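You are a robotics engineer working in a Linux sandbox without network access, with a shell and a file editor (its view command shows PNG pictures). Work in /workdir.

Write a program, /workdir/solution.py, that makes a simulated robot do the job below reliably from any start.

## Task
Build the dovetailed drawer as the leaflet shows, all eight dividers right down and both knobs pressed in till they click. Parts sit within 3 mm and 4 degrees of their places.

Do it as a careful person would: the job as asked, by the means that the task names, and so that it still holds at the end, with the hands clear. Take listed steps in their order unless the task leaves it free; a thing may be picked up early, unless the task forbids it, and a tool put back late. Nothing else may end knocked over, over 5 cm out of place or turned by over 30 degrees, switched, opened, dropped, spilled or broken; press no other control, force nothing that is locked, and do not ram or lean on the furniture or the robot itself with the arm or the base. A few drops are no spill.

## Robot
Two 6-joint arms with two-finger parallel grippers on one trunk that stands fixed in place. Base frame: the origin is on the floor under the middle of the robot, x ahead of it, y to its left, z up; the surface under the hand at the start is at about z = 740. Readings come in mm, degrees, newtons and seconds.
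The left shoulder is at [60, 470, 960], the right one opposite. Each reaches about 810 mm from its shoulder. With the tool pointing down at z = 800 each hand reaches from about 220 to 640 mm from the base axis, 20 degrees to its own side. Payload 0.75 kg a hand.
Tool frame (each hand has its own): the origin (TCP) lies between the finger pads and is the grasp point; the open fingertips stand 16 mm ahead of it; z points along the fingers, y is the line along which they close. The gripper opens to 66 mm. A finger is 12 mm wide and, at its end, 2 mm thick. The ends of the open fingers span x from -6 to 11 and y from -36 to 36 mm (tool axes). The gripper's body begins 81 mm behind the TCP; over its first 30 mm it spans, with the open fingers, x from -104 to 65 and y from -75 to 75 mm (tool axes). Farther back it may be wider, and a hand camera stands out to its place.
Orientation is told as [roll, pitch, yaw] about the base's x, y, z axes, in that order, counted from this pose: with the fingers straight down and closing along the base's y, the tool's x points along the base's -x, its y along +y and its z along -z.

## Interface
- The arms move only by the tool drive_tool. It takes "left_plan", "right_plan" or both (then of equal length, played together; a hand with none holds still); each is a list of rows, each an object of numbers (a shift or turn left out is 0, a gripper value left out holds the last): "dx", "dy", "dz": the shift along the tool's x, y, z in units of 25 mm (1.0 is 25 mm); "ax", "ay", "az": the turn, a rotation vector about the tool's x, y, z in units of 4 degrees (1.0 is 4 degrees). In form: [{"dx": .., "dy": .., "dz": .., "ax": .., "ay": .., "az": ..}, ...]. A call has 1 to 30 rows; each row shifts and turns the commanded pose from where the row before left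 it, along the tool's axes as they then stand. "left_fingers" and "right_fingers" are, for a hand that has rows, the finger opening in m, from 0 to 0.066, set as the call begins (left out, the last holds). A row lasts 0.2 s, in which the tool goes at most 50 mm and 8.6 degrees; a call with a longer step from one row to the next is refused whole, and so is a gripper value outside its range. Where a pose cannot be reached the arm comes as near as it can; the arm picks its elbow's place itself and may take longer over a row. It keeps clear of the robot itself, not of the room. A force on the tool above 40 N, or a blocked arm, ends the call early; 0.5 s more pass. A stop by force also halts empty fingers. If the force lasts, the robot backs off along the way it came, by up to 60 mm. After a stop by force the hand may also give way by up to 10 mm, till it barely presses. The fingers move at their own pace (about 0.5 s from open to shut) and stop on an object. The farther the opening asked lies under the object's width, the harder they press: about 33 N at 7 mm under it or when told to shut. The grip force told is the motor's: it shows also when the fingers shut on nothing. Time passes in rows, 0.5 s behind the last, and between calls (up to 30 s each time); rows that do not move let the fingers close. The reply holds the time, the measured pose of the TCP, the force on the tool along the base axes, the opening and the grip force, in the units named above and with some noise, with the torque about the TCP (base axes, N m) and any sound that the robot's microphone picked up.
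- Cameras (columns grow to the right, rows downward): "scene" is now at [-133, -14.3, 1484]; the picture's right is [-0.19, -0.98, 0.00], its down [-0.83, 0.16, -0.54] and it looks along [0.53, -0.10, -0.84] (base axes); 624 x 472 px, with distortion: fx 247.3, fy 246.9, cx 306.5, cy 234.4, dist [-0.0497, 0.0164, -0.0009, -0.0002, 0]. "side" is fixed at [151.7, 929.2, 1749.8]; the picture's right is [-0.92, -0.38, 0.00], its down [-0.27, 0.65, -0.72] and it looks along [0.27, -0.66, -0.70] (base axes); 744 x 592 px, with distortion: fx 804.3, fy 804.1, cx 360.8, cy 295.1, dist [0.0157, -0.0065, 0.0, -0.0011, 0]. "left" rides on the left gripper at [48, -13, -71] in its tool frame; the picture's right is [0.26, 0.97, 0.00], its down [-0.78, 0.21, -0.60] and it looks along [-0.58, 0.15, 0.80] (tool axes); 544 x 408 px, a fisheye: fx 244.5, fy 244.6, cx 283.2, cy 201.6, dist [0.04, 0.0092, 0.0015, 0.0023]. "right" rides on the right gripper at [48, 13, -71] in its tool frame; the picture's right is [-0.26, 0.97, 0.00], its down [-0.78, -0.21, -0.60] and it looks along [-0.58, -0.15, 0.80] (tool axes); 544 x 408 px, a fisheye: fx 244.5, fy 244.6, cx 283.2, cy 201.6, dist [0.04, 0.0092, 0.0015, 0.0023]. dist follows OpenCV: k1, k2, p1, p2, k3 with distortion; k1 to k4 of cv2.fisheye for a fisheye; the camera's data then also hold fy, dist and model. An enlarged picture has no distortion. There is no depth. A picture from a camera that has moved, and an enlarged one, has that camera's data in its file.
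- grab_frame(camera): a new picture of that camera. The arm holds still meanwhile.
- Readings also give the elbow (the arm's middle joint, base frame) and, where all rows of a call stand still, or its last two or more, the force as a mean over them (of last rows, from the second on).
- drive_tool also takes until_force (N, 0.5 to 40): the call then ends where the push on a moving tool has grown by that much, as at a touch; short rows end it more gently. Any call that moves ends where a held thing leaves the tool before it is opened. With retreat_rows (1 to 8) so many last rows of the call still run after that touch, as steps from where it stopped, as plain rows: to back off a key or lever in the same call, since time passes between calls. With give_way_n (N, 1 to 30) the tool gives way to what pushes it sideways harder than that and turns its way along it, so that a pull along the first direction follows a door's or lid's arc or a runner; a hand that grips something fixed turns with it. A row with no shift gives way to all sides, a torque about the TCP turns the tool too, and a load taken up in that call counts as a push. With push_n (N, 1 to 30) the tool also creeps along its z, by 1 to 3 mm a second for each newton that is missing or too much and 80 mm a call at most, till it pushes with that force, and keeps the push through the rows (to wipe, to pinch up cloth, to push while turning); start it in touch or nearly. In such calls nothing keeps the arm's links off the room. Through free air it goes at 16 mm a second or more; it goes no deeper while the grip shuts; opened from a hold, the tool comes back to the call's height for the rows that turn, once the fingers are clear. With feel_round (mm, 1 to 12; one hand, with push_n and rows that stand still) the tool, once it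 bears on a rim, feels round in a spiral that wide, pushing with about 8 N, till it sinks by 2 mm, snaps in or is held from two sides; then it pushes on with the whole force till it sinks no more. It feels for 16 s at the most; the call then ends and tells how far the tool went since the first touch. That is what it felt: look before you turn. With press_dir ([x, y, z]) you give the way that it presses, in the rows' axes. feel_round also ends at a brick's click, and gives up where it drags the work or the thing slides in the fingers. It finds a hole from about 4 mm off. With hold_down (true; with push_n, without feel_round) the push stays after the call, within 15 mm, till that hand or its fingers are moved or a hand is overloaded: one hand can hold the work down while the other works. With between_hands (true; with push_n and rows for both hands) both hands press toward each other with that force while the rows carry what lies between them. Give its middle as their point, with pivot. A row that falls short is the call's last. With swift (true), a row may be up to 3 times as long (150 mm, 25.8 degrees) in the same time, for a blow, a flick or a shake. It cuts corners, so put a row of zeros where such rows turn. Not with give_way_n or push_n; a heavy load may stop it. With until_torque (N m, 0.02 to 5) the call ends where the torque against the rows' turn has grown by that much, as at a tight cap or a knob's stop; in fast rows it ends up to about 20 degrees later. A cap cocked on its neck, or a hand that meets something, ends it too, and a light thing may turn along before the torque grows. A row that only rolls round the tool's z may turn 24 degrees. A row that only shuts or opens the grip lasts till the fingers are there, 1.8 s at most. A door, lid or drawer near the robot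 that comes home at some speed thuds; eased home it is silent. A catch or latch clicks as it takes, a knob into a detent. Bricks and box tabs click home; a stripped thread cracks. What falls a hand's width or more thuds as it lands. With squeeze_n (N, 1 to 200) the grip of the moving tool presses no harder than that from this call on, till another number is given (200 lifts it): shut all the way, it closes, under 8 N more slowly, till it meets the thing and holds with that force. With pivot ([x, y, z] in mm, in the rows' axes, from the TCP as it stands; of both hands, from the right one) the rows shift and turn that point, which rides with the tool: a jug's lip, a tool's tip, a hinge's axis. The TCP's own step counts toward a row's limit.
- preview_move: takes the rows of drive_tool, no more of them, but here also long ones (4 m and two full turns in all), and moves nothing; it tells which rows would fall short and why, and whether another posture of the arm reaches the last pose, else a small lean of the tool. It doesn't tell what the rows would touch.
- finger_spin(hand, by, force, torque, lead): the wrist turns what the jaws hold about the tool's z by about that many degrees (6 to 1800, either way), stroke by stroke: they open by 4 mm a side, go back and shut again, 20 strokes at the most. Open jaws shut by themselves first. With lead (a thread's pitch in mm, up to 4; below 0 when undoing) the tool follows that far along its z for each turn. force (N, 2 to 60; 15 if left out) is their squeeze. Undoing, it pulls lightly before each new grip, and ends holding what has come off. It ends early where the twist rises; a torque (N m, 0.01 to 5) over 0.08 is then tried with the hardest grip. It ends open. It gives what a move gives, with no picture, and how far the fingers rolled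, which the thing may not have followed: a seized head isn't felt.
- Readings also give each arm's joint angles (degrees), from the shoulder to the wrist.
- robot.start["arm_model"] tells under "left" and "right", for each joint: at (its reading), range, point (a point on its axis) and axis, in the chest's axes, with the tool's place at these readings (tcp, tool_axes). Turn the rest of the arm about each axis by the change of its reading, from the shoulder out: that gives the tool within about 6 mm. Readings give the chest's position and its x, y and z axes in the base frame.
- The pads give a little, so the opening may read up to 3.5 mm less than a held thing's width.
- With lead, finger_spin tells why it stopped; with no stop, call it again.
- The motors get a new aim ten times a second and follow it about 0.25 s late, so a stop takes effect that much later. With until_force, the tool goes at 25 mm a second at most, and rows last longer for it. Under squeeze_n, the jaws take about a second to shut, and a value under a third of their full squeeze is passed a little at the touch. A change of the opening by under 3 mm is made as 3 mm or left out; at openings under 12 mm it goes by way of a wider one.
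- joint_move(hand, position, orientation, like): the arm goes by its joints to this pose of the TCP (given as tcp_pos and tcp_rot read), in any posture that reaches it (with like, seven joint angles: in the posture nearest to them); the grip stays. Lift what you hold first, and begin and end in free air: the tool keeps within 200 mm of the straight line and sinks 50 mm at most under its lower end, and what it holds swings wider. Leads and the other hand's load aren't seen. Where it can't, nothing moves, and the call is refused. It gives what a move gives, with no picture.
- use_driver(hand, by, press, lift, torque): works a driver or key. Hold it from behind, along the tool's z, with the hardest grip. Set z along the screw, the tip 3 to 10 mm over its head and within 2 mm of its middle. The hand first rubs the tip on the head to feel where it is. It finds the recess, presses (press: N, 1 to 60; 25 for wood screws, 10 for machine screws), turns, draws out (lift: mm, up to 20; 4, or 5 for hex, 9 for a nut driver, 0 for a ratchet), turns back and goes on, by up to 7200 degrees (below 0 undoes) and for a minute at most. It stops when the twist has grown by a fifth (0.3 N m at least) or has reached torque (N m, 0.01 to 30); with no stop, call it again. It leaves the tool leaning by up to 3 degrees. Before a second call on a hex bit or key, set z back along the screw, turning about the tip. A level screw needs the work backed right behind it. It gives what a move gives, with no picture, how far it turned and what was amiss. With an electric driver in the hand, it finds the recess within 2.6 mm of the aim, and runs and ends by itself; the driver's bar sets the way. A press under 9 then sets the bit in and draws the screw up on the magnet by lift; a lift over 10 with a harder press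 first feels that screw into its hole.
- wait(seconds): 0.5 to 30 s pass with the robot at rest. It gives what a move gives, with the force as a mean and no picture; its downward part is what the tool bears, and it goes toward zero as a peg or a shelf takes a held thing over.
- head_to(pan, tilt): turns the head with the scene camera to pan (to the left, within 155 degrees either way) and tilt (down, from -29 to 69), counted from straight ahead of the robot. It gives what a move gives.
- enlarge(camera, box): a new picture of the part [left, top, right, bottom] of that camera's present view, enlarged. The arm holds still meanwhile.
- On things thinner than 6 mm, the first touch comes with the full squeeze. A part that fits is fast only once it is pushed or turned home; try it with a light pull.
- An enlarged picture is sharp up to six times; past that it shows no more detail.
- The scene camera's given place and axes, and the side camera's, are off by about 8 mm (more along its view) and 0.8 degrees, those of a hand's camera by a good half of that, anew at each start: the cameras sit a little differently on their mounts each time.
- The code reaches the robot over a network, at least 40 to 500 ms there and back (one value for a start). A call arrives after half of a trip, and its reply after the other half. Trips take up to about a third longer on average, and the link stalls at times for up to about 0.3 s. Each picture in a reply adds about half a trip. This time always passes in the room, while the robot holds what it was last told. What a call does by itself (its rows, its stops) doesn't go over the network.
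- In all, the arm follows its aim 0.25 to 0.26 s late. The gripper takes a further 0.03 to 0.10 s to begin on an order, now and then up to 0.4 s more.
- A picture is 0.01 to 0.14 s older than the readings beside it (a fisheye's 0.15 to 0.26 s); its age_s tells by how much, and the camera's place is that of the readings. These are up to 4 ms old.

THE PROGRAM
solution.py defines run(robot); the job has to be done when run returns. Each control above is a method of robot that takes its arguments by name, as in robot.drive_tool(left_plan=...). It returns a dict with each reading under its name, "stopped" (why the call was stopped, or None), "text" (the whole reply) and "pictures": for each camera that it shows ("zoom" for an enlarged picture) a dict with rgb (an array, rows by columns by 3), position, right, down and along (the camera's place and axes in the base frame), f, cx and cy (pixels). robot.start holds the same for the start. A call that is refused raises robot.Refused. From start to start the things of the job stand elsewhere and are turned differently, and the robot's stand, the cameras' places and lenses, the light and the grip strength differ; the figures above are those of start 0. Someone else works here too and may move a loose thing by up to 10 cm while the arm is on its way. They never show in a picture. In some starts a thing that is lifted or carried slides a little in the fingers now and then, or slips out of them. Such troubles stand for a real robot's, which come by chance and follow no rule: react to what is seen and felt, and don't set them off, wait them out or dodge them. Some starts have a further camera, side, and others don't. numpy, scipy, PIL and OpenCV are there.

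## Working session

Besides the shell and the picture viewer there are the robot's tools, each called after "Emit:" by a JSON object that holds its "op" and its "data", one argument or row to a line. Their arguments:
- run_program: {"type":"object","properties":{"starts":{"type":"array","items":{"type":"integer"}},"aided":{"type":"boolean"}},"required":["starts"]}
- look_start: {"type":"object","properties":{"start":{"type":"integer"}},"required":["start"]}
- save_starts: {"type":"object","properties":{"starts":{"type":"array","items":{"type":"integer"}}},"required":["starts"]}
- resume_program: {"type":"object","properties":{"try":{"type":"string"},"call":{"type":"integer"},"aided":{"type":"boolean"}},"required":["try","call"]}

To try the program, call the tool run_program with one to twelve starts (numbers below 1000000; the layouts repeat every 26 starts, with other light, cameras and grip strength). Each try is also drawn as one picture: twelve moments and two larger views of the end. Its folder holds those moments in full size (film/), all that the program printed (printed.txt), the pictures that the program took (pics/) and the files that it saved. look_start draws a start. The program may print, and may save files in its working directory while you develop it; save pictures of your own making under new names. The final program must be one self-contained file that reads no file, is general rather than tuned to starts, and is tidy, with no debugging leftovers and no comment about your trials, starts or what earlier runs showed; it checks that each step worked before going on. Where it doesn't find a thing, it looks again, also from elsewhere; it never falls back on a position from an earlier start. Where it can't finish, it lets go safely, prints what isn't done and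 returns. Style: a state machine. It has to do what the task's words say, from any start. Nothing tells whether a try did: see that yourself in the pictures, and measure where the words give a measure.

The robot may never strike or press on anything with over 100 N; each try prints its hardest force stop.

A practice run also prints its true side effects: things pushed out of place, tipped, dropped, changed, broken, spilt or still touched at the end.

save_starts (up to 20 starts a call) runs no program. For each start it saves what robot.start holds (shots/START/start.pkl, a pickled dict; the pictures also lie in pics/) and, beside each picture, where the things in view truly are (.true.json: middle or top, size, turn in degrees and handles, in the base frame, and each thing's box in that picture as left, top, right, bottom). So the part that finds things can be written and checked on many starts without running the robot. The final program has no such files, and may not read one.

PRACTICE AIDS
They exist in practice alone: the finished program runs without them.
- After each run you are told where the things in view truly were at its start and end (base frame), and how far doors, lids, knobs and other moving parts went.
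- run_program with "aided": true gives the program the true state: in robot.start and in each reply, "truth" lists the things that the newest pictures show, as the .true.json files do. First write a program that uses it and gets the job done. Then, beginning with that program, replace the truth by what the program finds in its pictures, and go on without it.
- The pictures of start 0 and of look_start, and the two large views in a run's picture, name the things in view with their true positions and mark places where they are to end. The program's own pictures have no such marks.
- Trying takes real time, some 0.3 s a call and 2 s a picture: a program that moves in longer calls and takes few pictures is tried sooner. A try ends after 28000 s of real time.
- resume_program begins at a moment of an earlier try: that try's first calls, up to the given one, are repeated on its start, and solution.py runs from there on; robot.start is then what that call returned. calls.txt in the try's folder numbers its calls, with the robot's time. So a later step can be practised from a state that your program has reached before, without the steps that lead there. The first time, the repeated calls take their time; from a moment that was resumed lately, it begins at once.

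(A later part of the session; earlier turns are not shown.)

```bash
cd /workdir; cat dev/i_build.py
```

```text
# ---------------------------------------------------------------- the job

class Job:
    """A seat in the drawer, given in the bottom's frame, and the part that is to go there."""

    def __init__(self, name, kind, place):
        self.name, self.kind, self.place = name, kind, place
        self.part = self.grasp = self.origin = None
        self.flip = np.eye(4)
        self.troubles = self.misses = self.mends = self.stopovers = 0


def leaflet():
    """The seats in the leaflet's order. The face goes to the robot's right."""
    quarter, front = np.pi / 2, SHOULDER + THICKNESS["face"]
    return ([Job("the far side", "side", flat(SIDE_AT, 0, 0, quarter)),
             Job("the near side", "side", flat(-SIDE_AT, 0, 0, -quarter)),
             Job("the back", "back", flat(0, SHOULDER + THICKNESS["back"] / 2, 0, np.pi)),
             Job("the face", "face", flat(0, -SHOULDER - THICKNESS["face"] / 2, 0))]
            + [Job(f"knob {k + 1}", "knob", flat(x, -front, HOLE_HEIGHT, quarter)) for k, x in enumerate((HOLE_AT, -HOLE_AT))]
            + [Job(f"long divider {k + 1}", "long", flat(0, y, FLOOR)) for k, y in enumerate(LONG_AT)]
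            + [Job(f"short divider {k + 1}", "short", flat(x, 0, FLOOR, quarter)) for k, x in enumerate(SHORT_AT[::-1])])


class Builder:
    """The state machine: each state does a step, checks it, and returns the next state."""

    MOST_TROUBLES, MOST_MENDS, MOST_DRAGS, MOST_STOPOVERS = 12, 4, 12, 4

    def __init__(self, robot):
        self.rig = Rig(robot)
        self.bench = Bench(self.rig)
        self.jobs, self.done, self.doubtful, self.arm, self.drags = leaflet(), [], [], None, 0
        self.calibrated = self.sited = self.inspected = False

    def step(self, state):
        try:
            return state()
        except Trouble as trouble:
            print(f"{self.job.name}: {trouble}")
            self.job.troubles += 1
            self.job.misses = self.job.misses + 1 if isinstance(trouble, Missing) else 0
            if state == self.give_up:
                return None
            return self.recover if self.job.troubles <= self.MOST_TROUBLES else self.give_up

    # ---- helpers

    @property
    def job(self):
        return self.jobs[0] if self.jobs else self.done[-1]

    @property
    def seat(self):
        return self.bench.seat(self.job.kind, self.job.place) @ self.job.flip

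    @property
    def lead(self):
        return leading_end(self.arm, self.seat)

    def use(self, arm):
        """Sends the other arm out of the way."""
        for other in self.rig.arms:
            if other is not arm and not other.held:
                other.withdraw()
        self.arm = arm
        return arm

    def plan(self, part, job, arms=None, obstacles=()):
        points = edge_points(self.bench.bodies + list(obstacles), part)
        return Grasp.plan(arms or self.rig.arms, part, self.bench.seat(job.kind, job.place), points, job.stopovers)

    def before_grasp(self, distance):
        """The hand comes straight down on a part that stands, and along its fingers on a stray."""
        T = self.job.part.T @ self.job.grasp.hold
        return T @ pose(-EZ * distance) if self.job.part in self.bench.strays else lifted(T, distance)

    def tool_for(self, shift=(0, 0, 0), pitch=0.0):
        """The tool's pose at which the held part lies at its seat, shifted and pitched in the seat's axes."""
        return self.seat @ pose(shift, turn(EY * pitch)) @ inverse(self.arm.grip)

    def offset(self):
        """Where the part lies from its seat, in the seat's axes."""
        T = inverse(self.seat) @ self.job.part.T
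        return np.r_[T[:3, 3], turn_of(T)]

    def end_heights(self):
        """How high the part's two ends stand over its seat."""
        half = min(self.job.part.solid.high[0], SIDE_AT)
        return carry(inverse(self.seat) @ self.job.part.T, [(-half, 0, 0), (half, 0, 0)])[:, 2]

    def on_tails(self):
        """Whether the part is a board that has taken both tails; lifting it then would lift the drawer."""
        return (self.job.kind in ("back", "face") and np.linalg.norm(self.offset()[:2]) < 8
                and self.end_heights().max() < WALL - 4)

    def at_seat(self):
        """Whether the part is at its seat, or some of the way down to it."""
        offset = self.offset()
        return (np.linalg.norm(offset[:2]) < 14 and np.linalg.norm(offset[3:]) < 10 * DEG
                and abs(offset[2]) < self.job.part.solid.high[2] - 4)

    def move(self, shift, step=2.0, learning=0.0):
        """Moves the held part to a place near its seat; gives where it has got to."""
        self.arm.line(self.tool_for(shift), step, learning=learning)
        return self.offset()

    def home_in(self, via, shift, tolerance=0.5):
        self.arm.home_in(self.tool_for(via), self.tool_for(shift), tolerance)

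    def look(self):
        """Looks at the held part and the drawer; gives where the part lies from its seat."""
        self.bench.look(self.arm, [self.job.part] + self.bench.built)
        return self.offset()

    def lower(self, heights, across=0.0):
        """Slides the held part down in stages, and wiggles it where it does not follow."""
        for height in heights:
            wiggle = ((0, 0), (0, 1.5), (0, -1.5), (2, 0), (-2, 0), (0, 0))
            if all(self.move((x, across + y, height), 4)[2] > max(height, 0) + 5 for x, y in wiggle):
                raise Trouble("it sticks on the way down")

    def approach(self, body, holds, opening):
        """Takes an empty hand over the easiest of these tool poses, which are in the body's axes; gives it."""
        points = edge_points(self.bench.bodies, body)

        def cost(arm, hold):
            room = clearance(body.T @ hold, [opening], points)[0]
            return arm.strain(lifted(body.T @ hold, 60)) + slant(hold) + (max(0, 3 - room) / 2) ** 2 + 3 * (arm is not self.arm)

        arm, hold = min(((arm, hold) for arm in self.rig.arms for hold in holds), key=lambda option: cost(*option))
        self.use(arm).travel(arm.overhead(body.T @ hold), opening)
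        arm.jump(arm.planned)
        self.bench.look(arm, self.bench.built, need=[body])
        return hold

    # ---- making ready

    def begin(self):
        for arm in self.rig.arms:
            arm.jump(arm.rest)
        return self.survey

    def survey(self):
        for arm in self.rig.arms:
            arm.withdraw()
        self.bench.survey()
        if self.arm and self.arm.held:
            return self.bring
        return self.choose if self.sited else self.slide_bottom if self.calibrated else self.calibrate

    def calibrate(self):
        """Each hand looks over the parts from two places; then all that the head has seen is tied to the arms."""
        for arm in self.rig.arms:
            x, y, _ = self.bench.bottom.T[:3, 3]
            for back, aside, height, yaw in ((150, 170, 190, -10), (110, 110, 130, -35)):
                place = flat(max(x - back, 310), y + arm.side * aside, TABLE + height, arm.side * yaw * DEG)
                self.use(arm).travel(place @ pose(axes=DOWN), 66)
                self.bench.look(arm)
        self.bench.anchor()
        self.calibrated = True
        return self.slide_bottom

    def slide_bottom(self):
        bottom, drag = self.bench.bottom, Sliding(self.bench).plan()
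        if drag is None or self.drags >= self.MOST_DRAGS:
            bottom.T, self.sited = flat(*bottom.T[:3, 3], wrap(yaw_of(bottom.T), np.pi)), True
            return self.choose
        self.drags += 1
        start, end, expected = drag
        reach = {arm: max(np.linalg.norm((p - arm.chain.shoulder)[:2]) for p in (start, end)) for arm in self.rig.arms}
        arm = self.use(min(reach, key=lambda arm: reach[arm] - 25 * (arm is self.arm)))
        outward = np.arctan2(*((start + end) / 2 - arm.chain.shoulder)[1::-1])
        touch = pose(start, pointing_out(outward, reach[arm])) @ pose(-EZ * TIP)
        arm.travel(arm.overhead(touch), opening=0)
        self.bench.look(arm, [bottom])
        arm.line(lifted(touch, 12))
        arm.line(lifted(touch, 3), 5, learning=0)
        arm.send([arm.aim] * 4, push_n=12)
        shares = np.linspace(0, 1, int(np.linalg.norm(end - start) / 8) + 3)[1:]
        arm.send([pose((end - start) * share) @ arm.aim for share in np.r_[shares, 1]], push_n=12)
        arm.back_off(EZ * 100)
        bottom.T = expected
        self.bench.locate([bottom], 60)
        return self.slide_bottom

    # ---- fetching a part

    def choose(self):
        job, bench = self.job, self.bench
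        if bench.lost:
            return self.search
        if not self.jobs:
            return self.inspect
        if job.part in bench.built:
            return self.revisit
        loose = [part for part in bench.bodies if part.kind == job.kind and part not in bench.built]
        return self.plan_grasp([part for part in loose if part in bench.strays][:1] or loose)

    def plan_grasp(self, parts):
        """Takes the part that is easiest to bring; of two, it also minds which is left for the next seat."""
        grasps = [self.plan(part, self.job) for part in parts]
        costs = np.array([1.1 * grasp.cost for grasp in grasps])
        if len(parts) == 2:
            costs += [self.plan(part, self.jobs[1]).cost for part in parts[::-1]]
        self.job.grasp, self.job.part = grasps[costs.argmin()], parts[costs.argmin()]
        if self.job.grasp.arm is None:
            raise Missing("no hand can take it")
        return self.reach

    def reach(self):
        part, grasp = self.job.part, self.job.grasp
        arm, stray = self.use(grasp.arm), part in self.bench.strays
        arm.travel(arm.overhead(self.before_grasp(70 * stray)), grasp.opening)
        arm.jump(arm.planned)
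        doubts = {part: leeway(5, 3) if arm.other.held else leeway(2, 1.5)} if stray else {}
        self.bench.look(arm, self.bench.group_of(part), doubts, [part])
        return self.take

    def take(self):
        arm, job, part, bench = self.arm, self.job, self.job.part, self.bench
        if part in bench.strays:
            distance, doubt = 32, leeway(1.5, 0.7)
        else:
            distance = part.corners()[:, 2].max() + 6 - arm.lowest(self.before_grasp(0))
            doubt = leeway(np.array([1.5, 0.5, 0]), np.array([0, 0, 0.3]))
        arm.line(self.before_grasp(distance), 10)
        bench.look(arm, doubts={part: doubt}, need=bench.group_of(part))
        arm.home_in(self.before_grasp(7), self.before_grasp(job.troubles % 3), 1.4, 3)
        arm.set_fingers(0)
        if not arm.grips(part):
            raise Missing("the fingers have missed it")
        bench.take_out(part)
        arm.held, arm.grip, job.misses = part, inverse(job.grasp.hold), 0
        if arm.other.held:
            arm.other.held = None
            arm.other.set_fingers(66)
            arm.other.line(arm.other.planned @ pose(-EZ * 50), 5)
        else:
            job.origin = part.T
        if self.on_tails():
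            return self.lower_board
        self.use(arm)
        self.lift_out()
        bench.look(arm)
        return self.bring

    def lift_out(self):
        """Lifts the held part; a side or a knob at its seat is first drawn back."""
        arm, outward = self.arm, dict(side=-EY, knob=-EX).get(self.job.kind)
        if outward is not None and np.linalg.norm(self.offset()[:3]) < 14:
            arm.line(pose(self.seat[:3, :3] @ outward * 16) @ arm.pose, 3, learning=0)
        arm.line(arm.overhead(arm.pose), 10, learning=0)

    def bring(self):
        arm, job = self.use(self.arm), self.job
        job.grasp, job.flip = Grasp(arm, job.part, inverse(arm.grip)), np.eye(4)
        if not job.grasp.from_top:
            return self.hand_over
        limit = Grasp.STOPOVER * (1.3 + job.stopovers)
        if job.grasp.plan_seating(self.seat, edge_points(self.bench.bodies, job.part), limit) >= limit:
            return self.stop_over
        job.flip = job.grasp.flip
        shift = dict(side=-20 * EY, knob=-30 * EX, back=-10 * EY, face=-10 * EY).get(job.kind, np.zeros(3))
        arm.travel(arm.overhead(self.tool_for(shift)))
        self.look()
        return dict(side=self.stand_side, back=self.start_board, face=self.start_board, knob=self.start_knob,
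                    long=self.start_divider, short=self.start_divider)[job.kind]

    def hand_over(self):
        """A part that was taken by its edges or its foot is held out, so that the other hand can take its top."""
        giver, taker, part = self.arm, self.arm.other, self.job.part

        def cost(T):
            given, taken = T @ inverse(giver.grip), [T @ flat(0, 0, WALL, yaw) @ pose(axes=DOWN) for yaw in (0, np.pi)]
            return (giver.strain(given) + min(map(taker.strain, taken)) + (slant(given) ** 2 + slant(taken[0]) ** 2) / 10
                    + 10 * given[1, 2] * giver.side)

        shown = min((flat(410, 0, TABLE + 190, yaw) @ pose(axes=turn(EX * roll * DEG)) @ pose(-part.solid.middle)
                     for yaw in (0, np.pi) for roll in range(-90, 91, 15)), key=cost)
        giver.travel(shown @ inverse(giver.grip))
        self.bench.look(giver)
        self.job.grasp = self.plan(part, self.job, [taker], giver.fingers(giver.pose, BLADES, "finger"))
        if self.job.grasp.arm is None:
            raise Trouble("the other hand can't take it")
        self.bench.add_stray(part)
        return self.reach

    def stop_over(self):
        """The hold does not serve at the seat: the part is stood at a free place, and taken anew."""
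        part, options = self.job.part, []
        for place in self.places_to_stand():
            others = edge_points(self.bench.bodies, part)
            options.append((Grasp.plan(self.rig.arms, Body(part.kind, place), self.seat, others, 0).cost, place))
            if options[-1][0] < 15 or len(options) == 40:
                break
        self.job.stopovers += 1
        if not options or self.job.stopovers > self.MOST_STOPOVERS:
            raise Trouble("it can't be brought to its seat")
        self.set_down(min(options, key=lambda option: option[0])[1])
        return self.choose

    def places_to_stand(self):
        arm, points = self.arm, edge_points(self.bench.bodies, self.arm.held)
        grasp = Grasp(arm, arm.held, inverse(arm.grip))
        return (place for place in self.bench.free_places(arm.held)
                if arm.strain(lifted(place @ grasp.hold, 50)) < 10 and grasp.room(place, points)[0] < 5)

    def set_down(self, place):
        arm, part = self.arm, self.arm.held
        arm.travel(lifted(place @ inverse(arm.grip), 22))
        self.bench.look(arm)
        arm.home_in(lifted(place @ inverse(arm.grip), 12), lifted(place @ inverse(arm.grip), 5), 0.8)
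        arm.line(lifted(place @ inverse(arm.grip), -2), 1.5, learning=0)
        arm.set_fingers(min(66, arm.opening + 16))
        arm.held, part.T = None, pose(np.r_[part.T[:2, 3], place[2, 3]], place[:3, :3])
        self.bench.add_stray(part)
< truncated lines 320-355 >
...[0], toward * along):
                self.arm.line(self.tool_for((shift, -0.2, WALL - 1), -toward * 7 / SIDE_AT), 1.0, learning=0)
            self.move((toward * along, -0.2, WALL - 10), 1.5)
            self.look()
            if self.on_tails():
                return self.lower_board
        raise Trouble("it stands on the tails")

    def lower_board(self):
        """On the way the board draws the sides out a little, as it would else catch on the bottom's edge."""
        self.lower([height for height in (36, 26) if height < self.offset()[2]] + [17], -0.5)
        corners = carry(inverse(self.seat) @ self.bench.bottom.T, box((-115, 115), (-SHOULDER, SHOULDER), [0]))
        gap = corners[:, 1].min() - self.job.part.solid.high[1]
        across = self.move((0, min(0, gap) - 3.5 - self.job.troubles % 3, 17), 1)[1] + 1.2
        self.move((0, across, 17), 1)
        self.lower((6, -2), across)
        self.move((0, 3, -1), 1)
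        self.look()
        if self.end_heights().max() > 3:
            raise Trouble("it is not down")
        return self.release

    def divider_ends(self):
        """How far a divider's leading and trailing ends are from their places: along, aside, and over the rim."""
        ends = np.outer((1, -1), EX) * self.lead * self.job.part.solid.high[0]
        T = inverse(self.seat) @ self.job.part.T
        heights = carry(T, ends)[:, 2] - RIM
        return np.c_[(carry(T, ends - np.outer(heights, EZ)) - ends)[:, :2] * (self.lead, 1), heights]

    def tilted(self, along, heights, sways=(0, 0)):
        """The tool's pose that puts a divider's ends there; the wrist alone sways, as the big joints would stick."""
        end = self.lead * self.job.part.solid.high[0]
        T = pose((end + along * self.lead, 0, RIM)) @ pose(axes=turn(EY * np.diff(heights) / (2 * end)))
        T = T @ pose((-end, 0, heights[0])) @ inverse(self.arm.grip)
        wrist, yaw = T[:3, 3] - self.arm.chain.palm * T[:3, 2], (sways[0] - sways[1]) / (2 * end)
        return self.seat @ about(wrist, ((sways[0] - yaw * (end - wrist[0])) / (wrist[2] - RIM), 0, yaw)) @ T

    def start_divider(self):
        """The leading end comes down inside the drawer, and is wiped along the wall till it snaps into its groove."""
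        arm, heights, aside = self.arm, np.array([-7, 12]), -2.5
        arm.line(self.tilted(-14, heights + 14), 6)
        self.look()
        arm.home_in(self.tilted(-14, heights + 4, [aside] * 2), self.tilted(-5.5, heights, [aside] * 2), 1.2)
        arm.line(self.tilted(0, heights, [aside] * 2), 1.0, learning=0)
        for goal in (3, -4.5, 4.5):
            for _ in range(2):
                if (goal - self.divider_ends()[0, 1]) * np.sign(goal) > 0.8:
                    aside = np.clip(aside + goal - self.divider_ends()[0, 1], -9, 9)
                    arm.line(self.tilted(0.6, heights, [aside] * 2), 1.0, learning=0)
            arm.line(self.tilted(0.6, heights, [self.divider_ends()[0, 1] - np.sign(goal)] * 2), 1.0, learning=0)
            self.look()
            along, aside, height = self.divider_ends()[0]
            if height > -2:
                break
            if along > -1.5:
                return self.level_divider
        raise Trouble("its end does not find the groove")

    def level_divider(self):
        """The trailing end sways while it comes down on the rim, and so finds its groove too."""
        for sway in (2.5, 3.5):
            along = 0.5
            for k, height in enumerate((6, 3, 0, -3, -6, -9)):
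                self.arm.line(self.tilted(along, (min(-7, height), height), (0, sway * (-1) ** k)), 1.0, learning=0)
                along -= np.clip(self.divider_ends()[0, 0], -1.5, 0)
            self.look()
            _, asides, heights = self.divider_ends().T
            if heights.max() < -3.5 and abs(asides[1]) < 2:
                return self.lower_divider
        raise Trouble("one end stands on the rim")

    def lower_divider(self):
        drop = self.job.grasp.drop
        self.lower((20, drop) if drop else (20, 8, -3))
        self.look()
        if self.end_heights().max() > 8 + drop / 2:
            raise Trouble("it is not down")
        return self.release

    def start_knob(self):
        self.move((-22, 0, 5), 10, 0.3)
        for _ in range(2):
            self.look()
            self.home_in((-21, 0, 2), (-13, 0, 0))
        self.move((0, 0, 0), 1.5)
        offset = self.look()
        if offset[0] < -5 or np.hypot(*offset[1:3]) > 2:
            raise Trouble("the peg has missed the hole")
        return self.release

    def release(self):
        arm, job = self.arm, self.job
        arm.set_fingers(job.grasp.release)
        arm.held = None
        self.join()
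        arm.line(arm.overhead(arm.pose), 10)
        return self.check

    def join(self):
        self.job.part.place, self.job.mends = self.job.place @ self.job.flip, 0
        self.bench.built.append(self.job.part)

    # ---- checking it, and pushing it home

    def revisit(self):
        """Takes a hand back over a part that is in the drawer."""
        if apart(self.arm.pose, self.seat)[0] > 170:
            self.approach(self.job.part, leanings((0, 0, WALL)), self.arm.opening)
        return self.check

    def check(self):
        job, part, bench = self.job, self.job.part, self.bench
        if job.kind == "side":
            part.T, doubt = flat(*part.T[:2, 3], TABLE, yaw_of(part.T)), leeway(np.array([1.5, 3, 0]), np.array([0, 0, 1]))
        elif job.kind == "knob":
            doubt = leeway(np.array([5, 0.5, 0.5]), 1)
        else:
            doubt = leeway(np.array([1, 1, 3 + 0.6 * abs(self.offset()[2])]), np.array([0, 1.5, 0.4]))
        bench.look(self.arm, bench.built, {part: doubt}, [part])
        mend, job.misses = self.mend_for(), 0
        if mend and mend != self.retake and job.mends < self.MOST_MENDS:
            job.mends += 1
            return mend
        if mend and not self.inspected:
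            return self.retake
        if mend:
            self.doubtful.append(job)
        bench.confirm(part)
        self.done.append(self.jobs.pop(0))
        return self.choose

    def mend_for(self):
        """The state that brings a part home from where it lies; None if it is home."""
        kind, (along, across, height, _, _, yaw) = self.job.kind, self.offset()
        if kind == "side":
            if abs(along) > 5:
                return self.retake
            if abs(yaw) > 0.5 * DEG and across > -3.5:
                return self.slide_side
            return self.push_wall if across < -1.5 - 0.3 * self.job.mends else None
        if kind == "knob":
            return self.retake if along < -9 or np.hypot(across, height) > 3 else self.pinch_knob if along < -0.7 else None
        highest = self.end_heights().max()
        if highest > 2 + 0.5 * self.job.mends:
            return self.press_down if highest < self.job.part.solid.high[2] - 4 else self.retake
        return self.push_wall if kind == "face" and self.job.mends == 0 and self.bench.slack() > 2.3 else None

    def push_wall(self):
        """One fingertip pushes low on the outside, while the other stays clear of what is inside.

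        The trunk leaves no room to push on the near side, so the bottom is pushed into it from the far side."""
        part, bench, (along, across) = self.job.part, self.bench, self.offset()[:2]
        wall, height, roll = (bench.built[1], 8, 9) if part.kind == "side" else (part, 28, 32)
        outside = wall.solid.low[1]
        hold = self.approach(wall, leanings((0, outside - 7, height), roll, 33), 66)
        arm, start = self.arm, wall.T @ hold
        arm.line(lifted(start, 12), 10, learning=0.7)
        arm.line(start, 4)
        arm.line(pose(wall.T[:3, 1] * (13 - across)) @ start, 1.5, learning=0)
        pushed = (arm.pose[:3, 3] - start[:3, 3]) @ wall.T[:3, 1] - 7
        arm.line(pose(-wall.T[:3, 1] * 12) @ arm.planned, 3, learning=0)
        arm.line(arm.overhead(arm.planned), 10)
        put(bench.built, pose(wall.T[:3, 1] * max(0, pushed + across * (wall is part))) @ bench.bottom.T)
        part.T = self.seat @ pose(EX * along)
        return self.check

    def slide_side(self):
        """A corner of the tongue stands on the root of a tail: the side is drawn along till the corner drops in."""
        side, way = self.job.part, -np.sign(self.offset()[5])
        opening = THICKNESS["side"] + 16
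        hold = self.approach(side, [hold for hold, _ in Grasp.holds(side)], opening)
        arm = self.arm
        arm.line(lifted(side.T @ hold, 12), 10, learning=0.7)
        arm.line(side.T @ hold, 4)
        arm.set_fingers(0)
        gripped, distance = arm.pose, max(0, -way * self.offset()[0]) + 1.2
        for extra in (0, 1, 2):
            arm.line(side.T @ pose(((distance + extra) * way, 0, -1)) @ hold, 0.8, learning=0)
            if (arm.pose - gripped)[:3, 3] @ side.T[:3, 0] * way > distance - 0.8:
                break
        arm.set_fingers(opening)
        arm.line(arm.overhead(arm.planned), 10)
        side.T = side.T @ pose(-EX * self.offset()[0])
        return self.push_wall

    def pinch_knob(self):
        """One finger goes inside the face and one behind the knob, so that the drawer isn't pushed along."""
        knob = self.job.part
        middle = (THICKNESS["face"] - self.offset()[0] + knob.solid.low[0]) / 2 + 1
        knob.T = self.seat @ pose(EX * self.offset()[0])
        hold = self.approach(knob, [flat(middle, 0, 0, np.pi / 2) @ T for T in leanings((0, 0, -6))], 66)
        self.arm.line(knob.T @ hold, 6)
        self.arm.set_fingers(0, 6)
        self.arm.set_fingers(66)
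        self.arm.line(self.arm.overhead(self.arm.planned), 10)
        knob.T = self.seat
        return self.check

    def press_down(self):
        """The shut fingers press on the higher end, or near the middle."""
        part, (first, second) = self.job.part, self.end_heights()
        along = 19.5 if abs(first - second) < 3 else np.sign(second - first) * (58 if part.kind == "short" else 98)
        top = (along, 0, part.solid.high[2])
        hold = self.approach(part, [flat(*top, np.pi / 2) @ T for T in leanings((0, 0, 0))] + leanings(top), 0)
        self.arm.line(lifted(part.T @ hold, 10), 10, learning=0.7)
        self.arm.line(lifted(part.T @ hold, 2), 3, learning=0)
        self.arm.send([self.arm.aim] * 15, push_n=15)
        self.arm.back_off(EZ * 90)
        part.T = between(part.T, self.seat, 0.7)
        return self.check

    def retake(self):
        print(f"{self.job.name}: it is not at its seat")
        self.job.troubles += 1
        return self.plan_grasp([self.job.part]) if self.job.troubles <= self.MOST_TROUBLES else self.give_up

    # ---- ending, and getting out of trouble

    def inspect(self):
        """Checks the boards, knobs and dividers once more, now that all are in; the face comes last."""
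        if self.inspected:
            return self.finish
        self.inspected, self.jobs, self.done = True, self.done[:3:-1] + self.done[2:4], self.done[:2]
        for job in self.jobs:
            job.mends = 0
        return self.choose

    def finish(self):
        self.use(None)
        print("Not sure to be home: " + ", ".join(job.name for job in self.doubtful) if self.doubtful else "The drawer is built.")
        return None

    def recover(self):
        """Takes the hand, with what it holds, out of the work the way it came; then tries again."""
        arm, job, bench = self.arm, self.job, self.bench
        if arm is None:
            return self.survey
        for holder in self.rig.arms:
            if holder.held and not holder.grips(holder.held):
                bench.lose(holder.held)
                holder.held = None
        if arm.held and self.on_tails():
            return self.lower_board if job.troubles % 3 else self.release
        if arm.held:
            self.lift_out()
        else:
            if arm.opening > 3 and arm.squeeze > 5:
                arm.set_fingers(arm.opening + 12)
            if job.part in bench.strays:
                arm.line(arm.pose @ pose(-EZ * 40), 6, learning=0)
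            arm.line(arm.overhead(arm.pose), 6, learning=0)
        arm.jump(arm.planned)
        if arm.other.held:
            bench.take_out(job.part)
            arm = self.use(arm.other)
        if not arm.held and job.misses > 1 and job.part not in bench.confirmed | {None}:
            job.misses = 0
            bench.lose(job.part)
        return self.bring if arm.held and job.troubles % 3 else self.survey

    def search(self):
        """Finds a part that has fallen: roughly with the head, then with a hand too, each time from another side."""
        job, bench, part = self.job, self.bench, self.bench.lost[0]
        self.use(None)
        last, reach = part.T, 60 + 30 * job.troubles
        likely = [last] + [job.origin] * (part is job.part and job.origin is not None)
        head = bench.zoom_round(part, reach)
        if Fallen([head], part, bench.bodies, reach).find(likely) > 0.5:
            likely, reach = likely + [part.T], 30
        else:
            part.T = last
        arm = self.use(min(self.rig.arms, key=lambda arm: np.linalg.norm(part.centre() - arm.chain.shoulder)))
        outward = np.arctan2(*(part.centre() - arm.chain.shoulder)[1::-1]) + (25, 0, -25)[job.troubles % 3] * DEG
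        x, y, _ = part.centre() - turn(EZ * outward) @ EX * (40 + 0.6 * part.solid.high[0])
        place = np.array([max(x, 280), y, TABLE + 100 + 0.5 * part.solid.high[0]])
        arm.travel(pose(place, pointing_out(outward, np.linalg.norm(place - arm.chain.shoulder))), 66)
        hand = bench.look(arm).views[0]
        if Fallen([hand, head], part, bench.bodies, reach).find(likely) < 0.45:
            part.T = last
            raise Trouble(f"the fallen {part.kind} is not to be seen")
        if part.kind == "knob":
            along = part.T[:3, 0]
            across = unit(np.cross(EZ + 0.1 * unit(arm.chain.shoulder - part.centre()) * (along[2] > 0.7), along))
            part.T = pose(part.T[:3, 3], np.c_[along, across, np.cross(along, across)])
        bench.add_stray(part)
        if part is job.part and self.at_seat():
            bench.take_out(part)
            self.join()
        return self.choose

    def give_up(self):
        """Lets go of what a hand holds, at a free place or where it was taken, and takes the hands away."""
        print("Not done: " + ", ".join(job.name for job in self.jobs))
        for arm in self.rig.arms:
            if arm.held and arm.grips(arm.held):
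                self.use(arm)
                if self.on_tails():
                    self.release()
                else:
                    self.lift_out()
                    self.set_down(next(self.places_to_stand(), self.job.origin))
            arm.held = None
        self.use(None)
        return None


def run(robot):
    builder = Builder(robot)
    state = builder.begin
    while state:
        state = builder.step(state)
```

```bash
cd /workdir; sed -n 316,358p dev/i_build.py; cat dev/a_head.py dev/h_grasp.py
```

```text
        arm.line(lifted(place @ inverse(arm.grip), -2), 1.5, learning=0)
        arm.set_fingers(min(66, arm.opening + 16))
        arm.held, part.T = None, pose(np.r_[part.T[:2, 3], place[2, 3]], place[:3, :3])
        self.bench.add_stray(part)
        arm.line(arm.overhead(arm.pose), 6)

    # ---- fitting it

    def stand_side(self):
        """Standing by itself, the side has its groove at just the tongue's height."""
        self.move((0, -16, 9), 10, 0.3)
        self.look()
        self.home_in((0, -13, 8), (0, -9, 3), 0.7)
        aim = 0
        for _ in range(4):
            along, _, height = self.move((aim, -8, -2), 1.5)[:3]
            if height > 4:
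                raise Trouble("it does not come down on the table")
            if abs(along) < 0.35:
                break
            aim -= 0.7 * along
        return self.release

    def start_board(self):
        along = (0, 1.5, -1.5)[self.job.troubles % 3]
        self.move((along, -5, WALL + 10), 6, 0.3)
        self.look()
        self.home_in((along, -3.5, WALL + 10), (along, -0.6, WALL + 2.5))
        self.move((along, -0.2, WALL - 10), 1.5)
        self.look()
        return self.lower_board if self.on_tails() else self.catch_second_tail

    def catch_second_tail(self):
        """Where the sides stand a little too far apart, the board draws the one that it has caught to the other."""
        for along in (2, 4, -2):
            first, second = self.end_heights()
            if min(first, second) > WALL - 3:
                break
            toward = np.sign(second - first)
            for shift in (self.offset()[0], toward * along):
                self.arm.line(self.tool_for((shift, -0.2, WALL - 1), -toward * 7 / SIDE_AT), 1.0, learning=0)
            self.move((toward * along, -0.2, WALL - 10), 1.5)
            self.look()
"""Builds the dovetailed drawer of the leaflet with two arms.

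Every part is a known solid. Its place is found by fitting the solid's edges to the pictures of the
head camera and the hand cameras; a held part is brought over its seat by looking at both together.
Lengths are in mm and angles in radians, unless a name says otherwise. Poses are 4 x 4 matrices.
"""
import cv2
import numpy as np
from scipy.spatial import ConvexHull
from scipy.spatial.transform import Rotation

DEG = np.pi / 180
EX, EY, EZ = np.eye(3)
TABLE = 740.0


# ---------------------------------------------------------------- poses

def turn(vector):
    """Rotation matrix of a rotation vector."""
    return cv2.Rodrigues(np.asarray(vector, float))[0]


def turn_of(matrix):
    """Rotation vector of a rotation matrix (or of a pose)."""
    return Rotation.from_matrix(matrix[:3, :3]).as_rotvec()


def pose(place=(0, 0, 0), axes=np.eye(3)):
    out = np.eye(4)
    out[:3, :3], out[:3, 3] = axes, place
    return out


def flat(x, y, z, yaw=0.0):
    return pose((x, y, z), turn(EZ * yaw))


def lifted(T, height):
    return pose(EZ * height) @ T


def about(point, vector):
    """The motion that turns by a rotation vector about a point."""
    axes = turn(vector)
    return pose(point - axes @ point, axes)


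def inverse(T):
    return np.linalg.inv(T)


def carry(T, points):
    return np.asarray(points, float) @ T[:3, :3].T + T[:3, 3]


def yaw_of(T):
    return np.arctan2(T[1, 0], T[0, 0])


def wrap(angle, period=2 * np.pi):
    return (angle + period / 2) % period - period / 2


def unit(v):
    return v / (np.linalg.norm(v, axis=-1, keepdims=True) + 1e-12)


def between(A, B, share):
    """The pose that lies this share of the way from A to B."""
    return pose(A[:3, 3] + share * (B[:3, 3] - A[:3, 3]),
                turn(share * turn_of(B[:3, :3] @ A[:3, :3].T)) @ A[:3, :3])


def apart(A, B):
    """Distance and angle between two poses."""
    return np.linalg.norm(A[:3, 3] - B[:3, 3]), np.linalg.norm(turn_of(A[:3, :3] @ B[:3, :3].T))


def nudged(T, step):
    """The pose moved by a shift and a turn in the base's axes."""
    return pose(T[:3, 3] + step[:3], turn(step[3:]) @ T[:3, :3])


def twist(A, B):
    """Shift and turn from one pose to another, in the base's axes."""
    return np.r_[B[:3, 3] - A[:3, 3], turn_of(B[:3, :3] @ A[:3, :3].T)]


# ---------------------------------------------------------------- grasps

def clearance(T, openings, points):
    """The room between the gripper at this pose and these points, for each opening."""
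    local = carry(inverse(T), points)
    local = np.vstack([local[np.linalg.norm(local + 50 * EZ, axis=1) < 140], 140 * EZ])
    palm = min(PALM.depth(local).min(), carry(T, np.vstack(PALM.corners))[:, 2].min() - TABLE) - 4
    local[:, 1] = abs(local[:, 1])
    tips = [carry(T, box((-2.4, 7.5), (-opening / 2, opening / 2), [TIP]))[:, 2].min() - TABLE for opening in openings]
    fingers = [FINGERS[1].depth(local - EY * opening / 2).min() for opening in openings]
    return np.minimum(np.minimum(fingers, palm), 7 + 4 * np.array(tips))


def edge_points(bodies, but=None):
    deck = np.array([(178, y, 832) for y in range(-600, 600, 4)])
    return np.vstack([deck] + [carry(body.T, body.solid.point[::2]) for body in bodies if body is not but])


def leanings(point, roll_deg=0, aside=0):
    """Tool poses that put the fingertips on a point from above, leaning along x by different angles.

    With aside it is the tip of the open finger toward -y, and with roll the tool also points toward +y."""
    return [pose(point, turn(EX * roll_deg * DEG) @ turn(EY * tilt * DEG) @ turn(EZ * yaw) @ DOWN)
            @ pose((-2.5, aside * np.cos(yaw), -TIP)) for tilt in range(-55, 56, 5) for yaw in (0, np.pi)]


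def pointing_out(heading, distance):
    """The axes of a tool that leans just enough to reach so far from the shoulder."""
    return turn(EZ * heading) @ turn(-EY * np.arcsin(np.clip((distance - 555) / 216, 0, 0.8))) @ DOWN


def slant(T):
    """The cost of a tool that does not point straight down."""
    return 16 * (1 + T[2, 2])


def leading_end(arm, seat):
    """A divider goes in with the end first that is farther from the arm, as a touch makes the arm give outward."""
    return np.sign((seat[:3, 3] - arm.chain.shoulder) @ seat[:3, 0])


class Grasp:
    """A hold on a part: the tool's pose in the part's frame, and the way to take the part and to seat it."""

    # The height of the fingertips in the part's frame, and their places along it, between grooves and notches.
    PLACES = dict(side=(WALL - 24, (-19.5, 19.5)), back=(WALL - 26, (-19.7, 19.7, -59, 59)),
                  face=(WALL - 26, (-19.7, 19.7, -59, 59)), long=(DIVIDER - 17, (-19.7, 19.7, -59, 59)),
                  short=(DIVIDER - 14, (-19.5, 19.5, -16, 16, -23, 23)), knob=(-3.5, (-19,)))
    MARGINS = np.array([11, 9, 7, 5, 3.5])
    STOPOVER, HOPELESS = 35, 90

    def __init__(self, arm, part, hold, cost=0.0):
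        self.arm, self.part, self.hold, self.cost = arm, part, hold, cost
        self.opening = self.release = min(66, span(part, hold) + 16)
        self.flip, self.drop = np.eye(4), 0

    @property
    def from_top(self):
        return self.hold[2, 2] < -0.3

    @staticmethod
    def holds(part):
        """Tool poses in the part's frame, each with its cost. A fallen part may also be held by its edges or its foot."""
        height, offsets = Grasp.PLACES[part.kind]
        holds = [(hold, (offset / 30) ** 2 * (part.kind in BOARDS)) for offset in offsets for hold in leanings((offset, 0, height))]
        if part.kind == "knob":
            # The lower corner of a leaning fingertip has to stay above the rails of the tray.
            return [(pose(axes=turn(EX * roll * DEG)) @ pose((6 * hold[0, 2], 0, 5 * abs(hold[0, 2]) + abs(roll) / 9)) @ hold,
                     (roll / 4) ** 2) for hold, _ in holds for roll in (0, 10, -10, 18, -18)]
        if part.T[2, 2] < 0.9:
            half = THICKNESS[part.kind] / 2
            rise = part.solid.middle[2] + max(0.7 - half, half - 11) - height
            holds += [(about(part.solid.middle, EX * k * np.pi / 2) @ lifted(hold, k % 2 * (rise + 5 * abs(hold[0, 2]))), cost + 5)
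                      for hold, cost in holds[:92] for k in (1, 2, 3)]
        return holds

    def room(self, T, points):
        """The cost of the fingers' lack of room with the part at this pose, and their best opening."""
        width = span(self.part, self.hold)
        openings = np.minimum(width + 2 * self.MARGINS, 66)
        room = np.minimum((openings - width) / 2, clearance(T @ self.hold, openings, points))
        return (max(0, 7 - room.max()) / 1.5) ** 2, openings[np.argmax(room)]

    def strain_over(self, seat):
        """A divider comes tilted, and its leading end should be in the hand camera's view."""
        if self.part.kind not in DIVIDERS:
            return self.arm.strain(lifted(seat @ self.hold, 65))
        end = leading_end(self.arm, seat) * self.part.solid.high[0]
        distance = abs(end - carry(self.hold, EZ * TIP)[0])
        unseen = 6 * (self.hold[0, 0] * end < 0 or distance > 65) + distance / 40
        return self.arm.strain(lifted(seat, 65) @ pose(axes=turn(EY * 10 / end)) @ self.hold) + unseen

    def plan_seating(self, seat, points, limit):
        """Gives the cost, or else the limit. A divider may go in either way round, and be let go a little over its seat."""
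        ways = 1 + (self.part.kind in DIVIDERS)
        for flip in (np.eye(4), flat(0, 0, 0, np.pi))[:ways * self.from_top]:
            strain = self.strain_over(seat @ flip)
            for drop in (0, 13)[:ways]:
                if strain + 0.7 * drop < limit:
                    lack, opening = self.room(lifted(seat @ flip, drop), points)
                    if strain + 0.7 * drop + lack < limit:
                        limit, self.flip, self.drop, self.release = strain + 0.7 * drop + lack, flip, drop, opening
        return limit

    @classmethod
    def plan(cls, arms, part, seat, points, stopovers):
        """The easiest grasp. One that does not serve at the seat costs a stopover, the more if there were some already."""
        stopover = cls.STOPOVER * (1 + stopovers)
        grasps = [cls(arm, part, hold, cost + slant(part.T @ hold) + arm.strain(lifted(part.T @ hold, 50)))
                  for hold, cost in cls.holds(part) if (part.T @ hold)[2, 2] < 0.2 for arm in arms]
        best = cls(None, part, DOWN, cls.HOPELESS + stopover)
        for grasp in sorted(grasps, key=lambda grasp: grasp.cost):
            if grasp.cost > min(best.cost, cls.HOPELESS):
                break
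            lack, grasp.opening = grasp.room(part.T, points)
            grasp.cost += lack
            grasp.cost += grasp.plan_seating(seat, points, min(stopover, best.cost - grasp.cost + 1))
            best = min(best, grasp, key=lambda grasp: grasp.cost)
        return best
```

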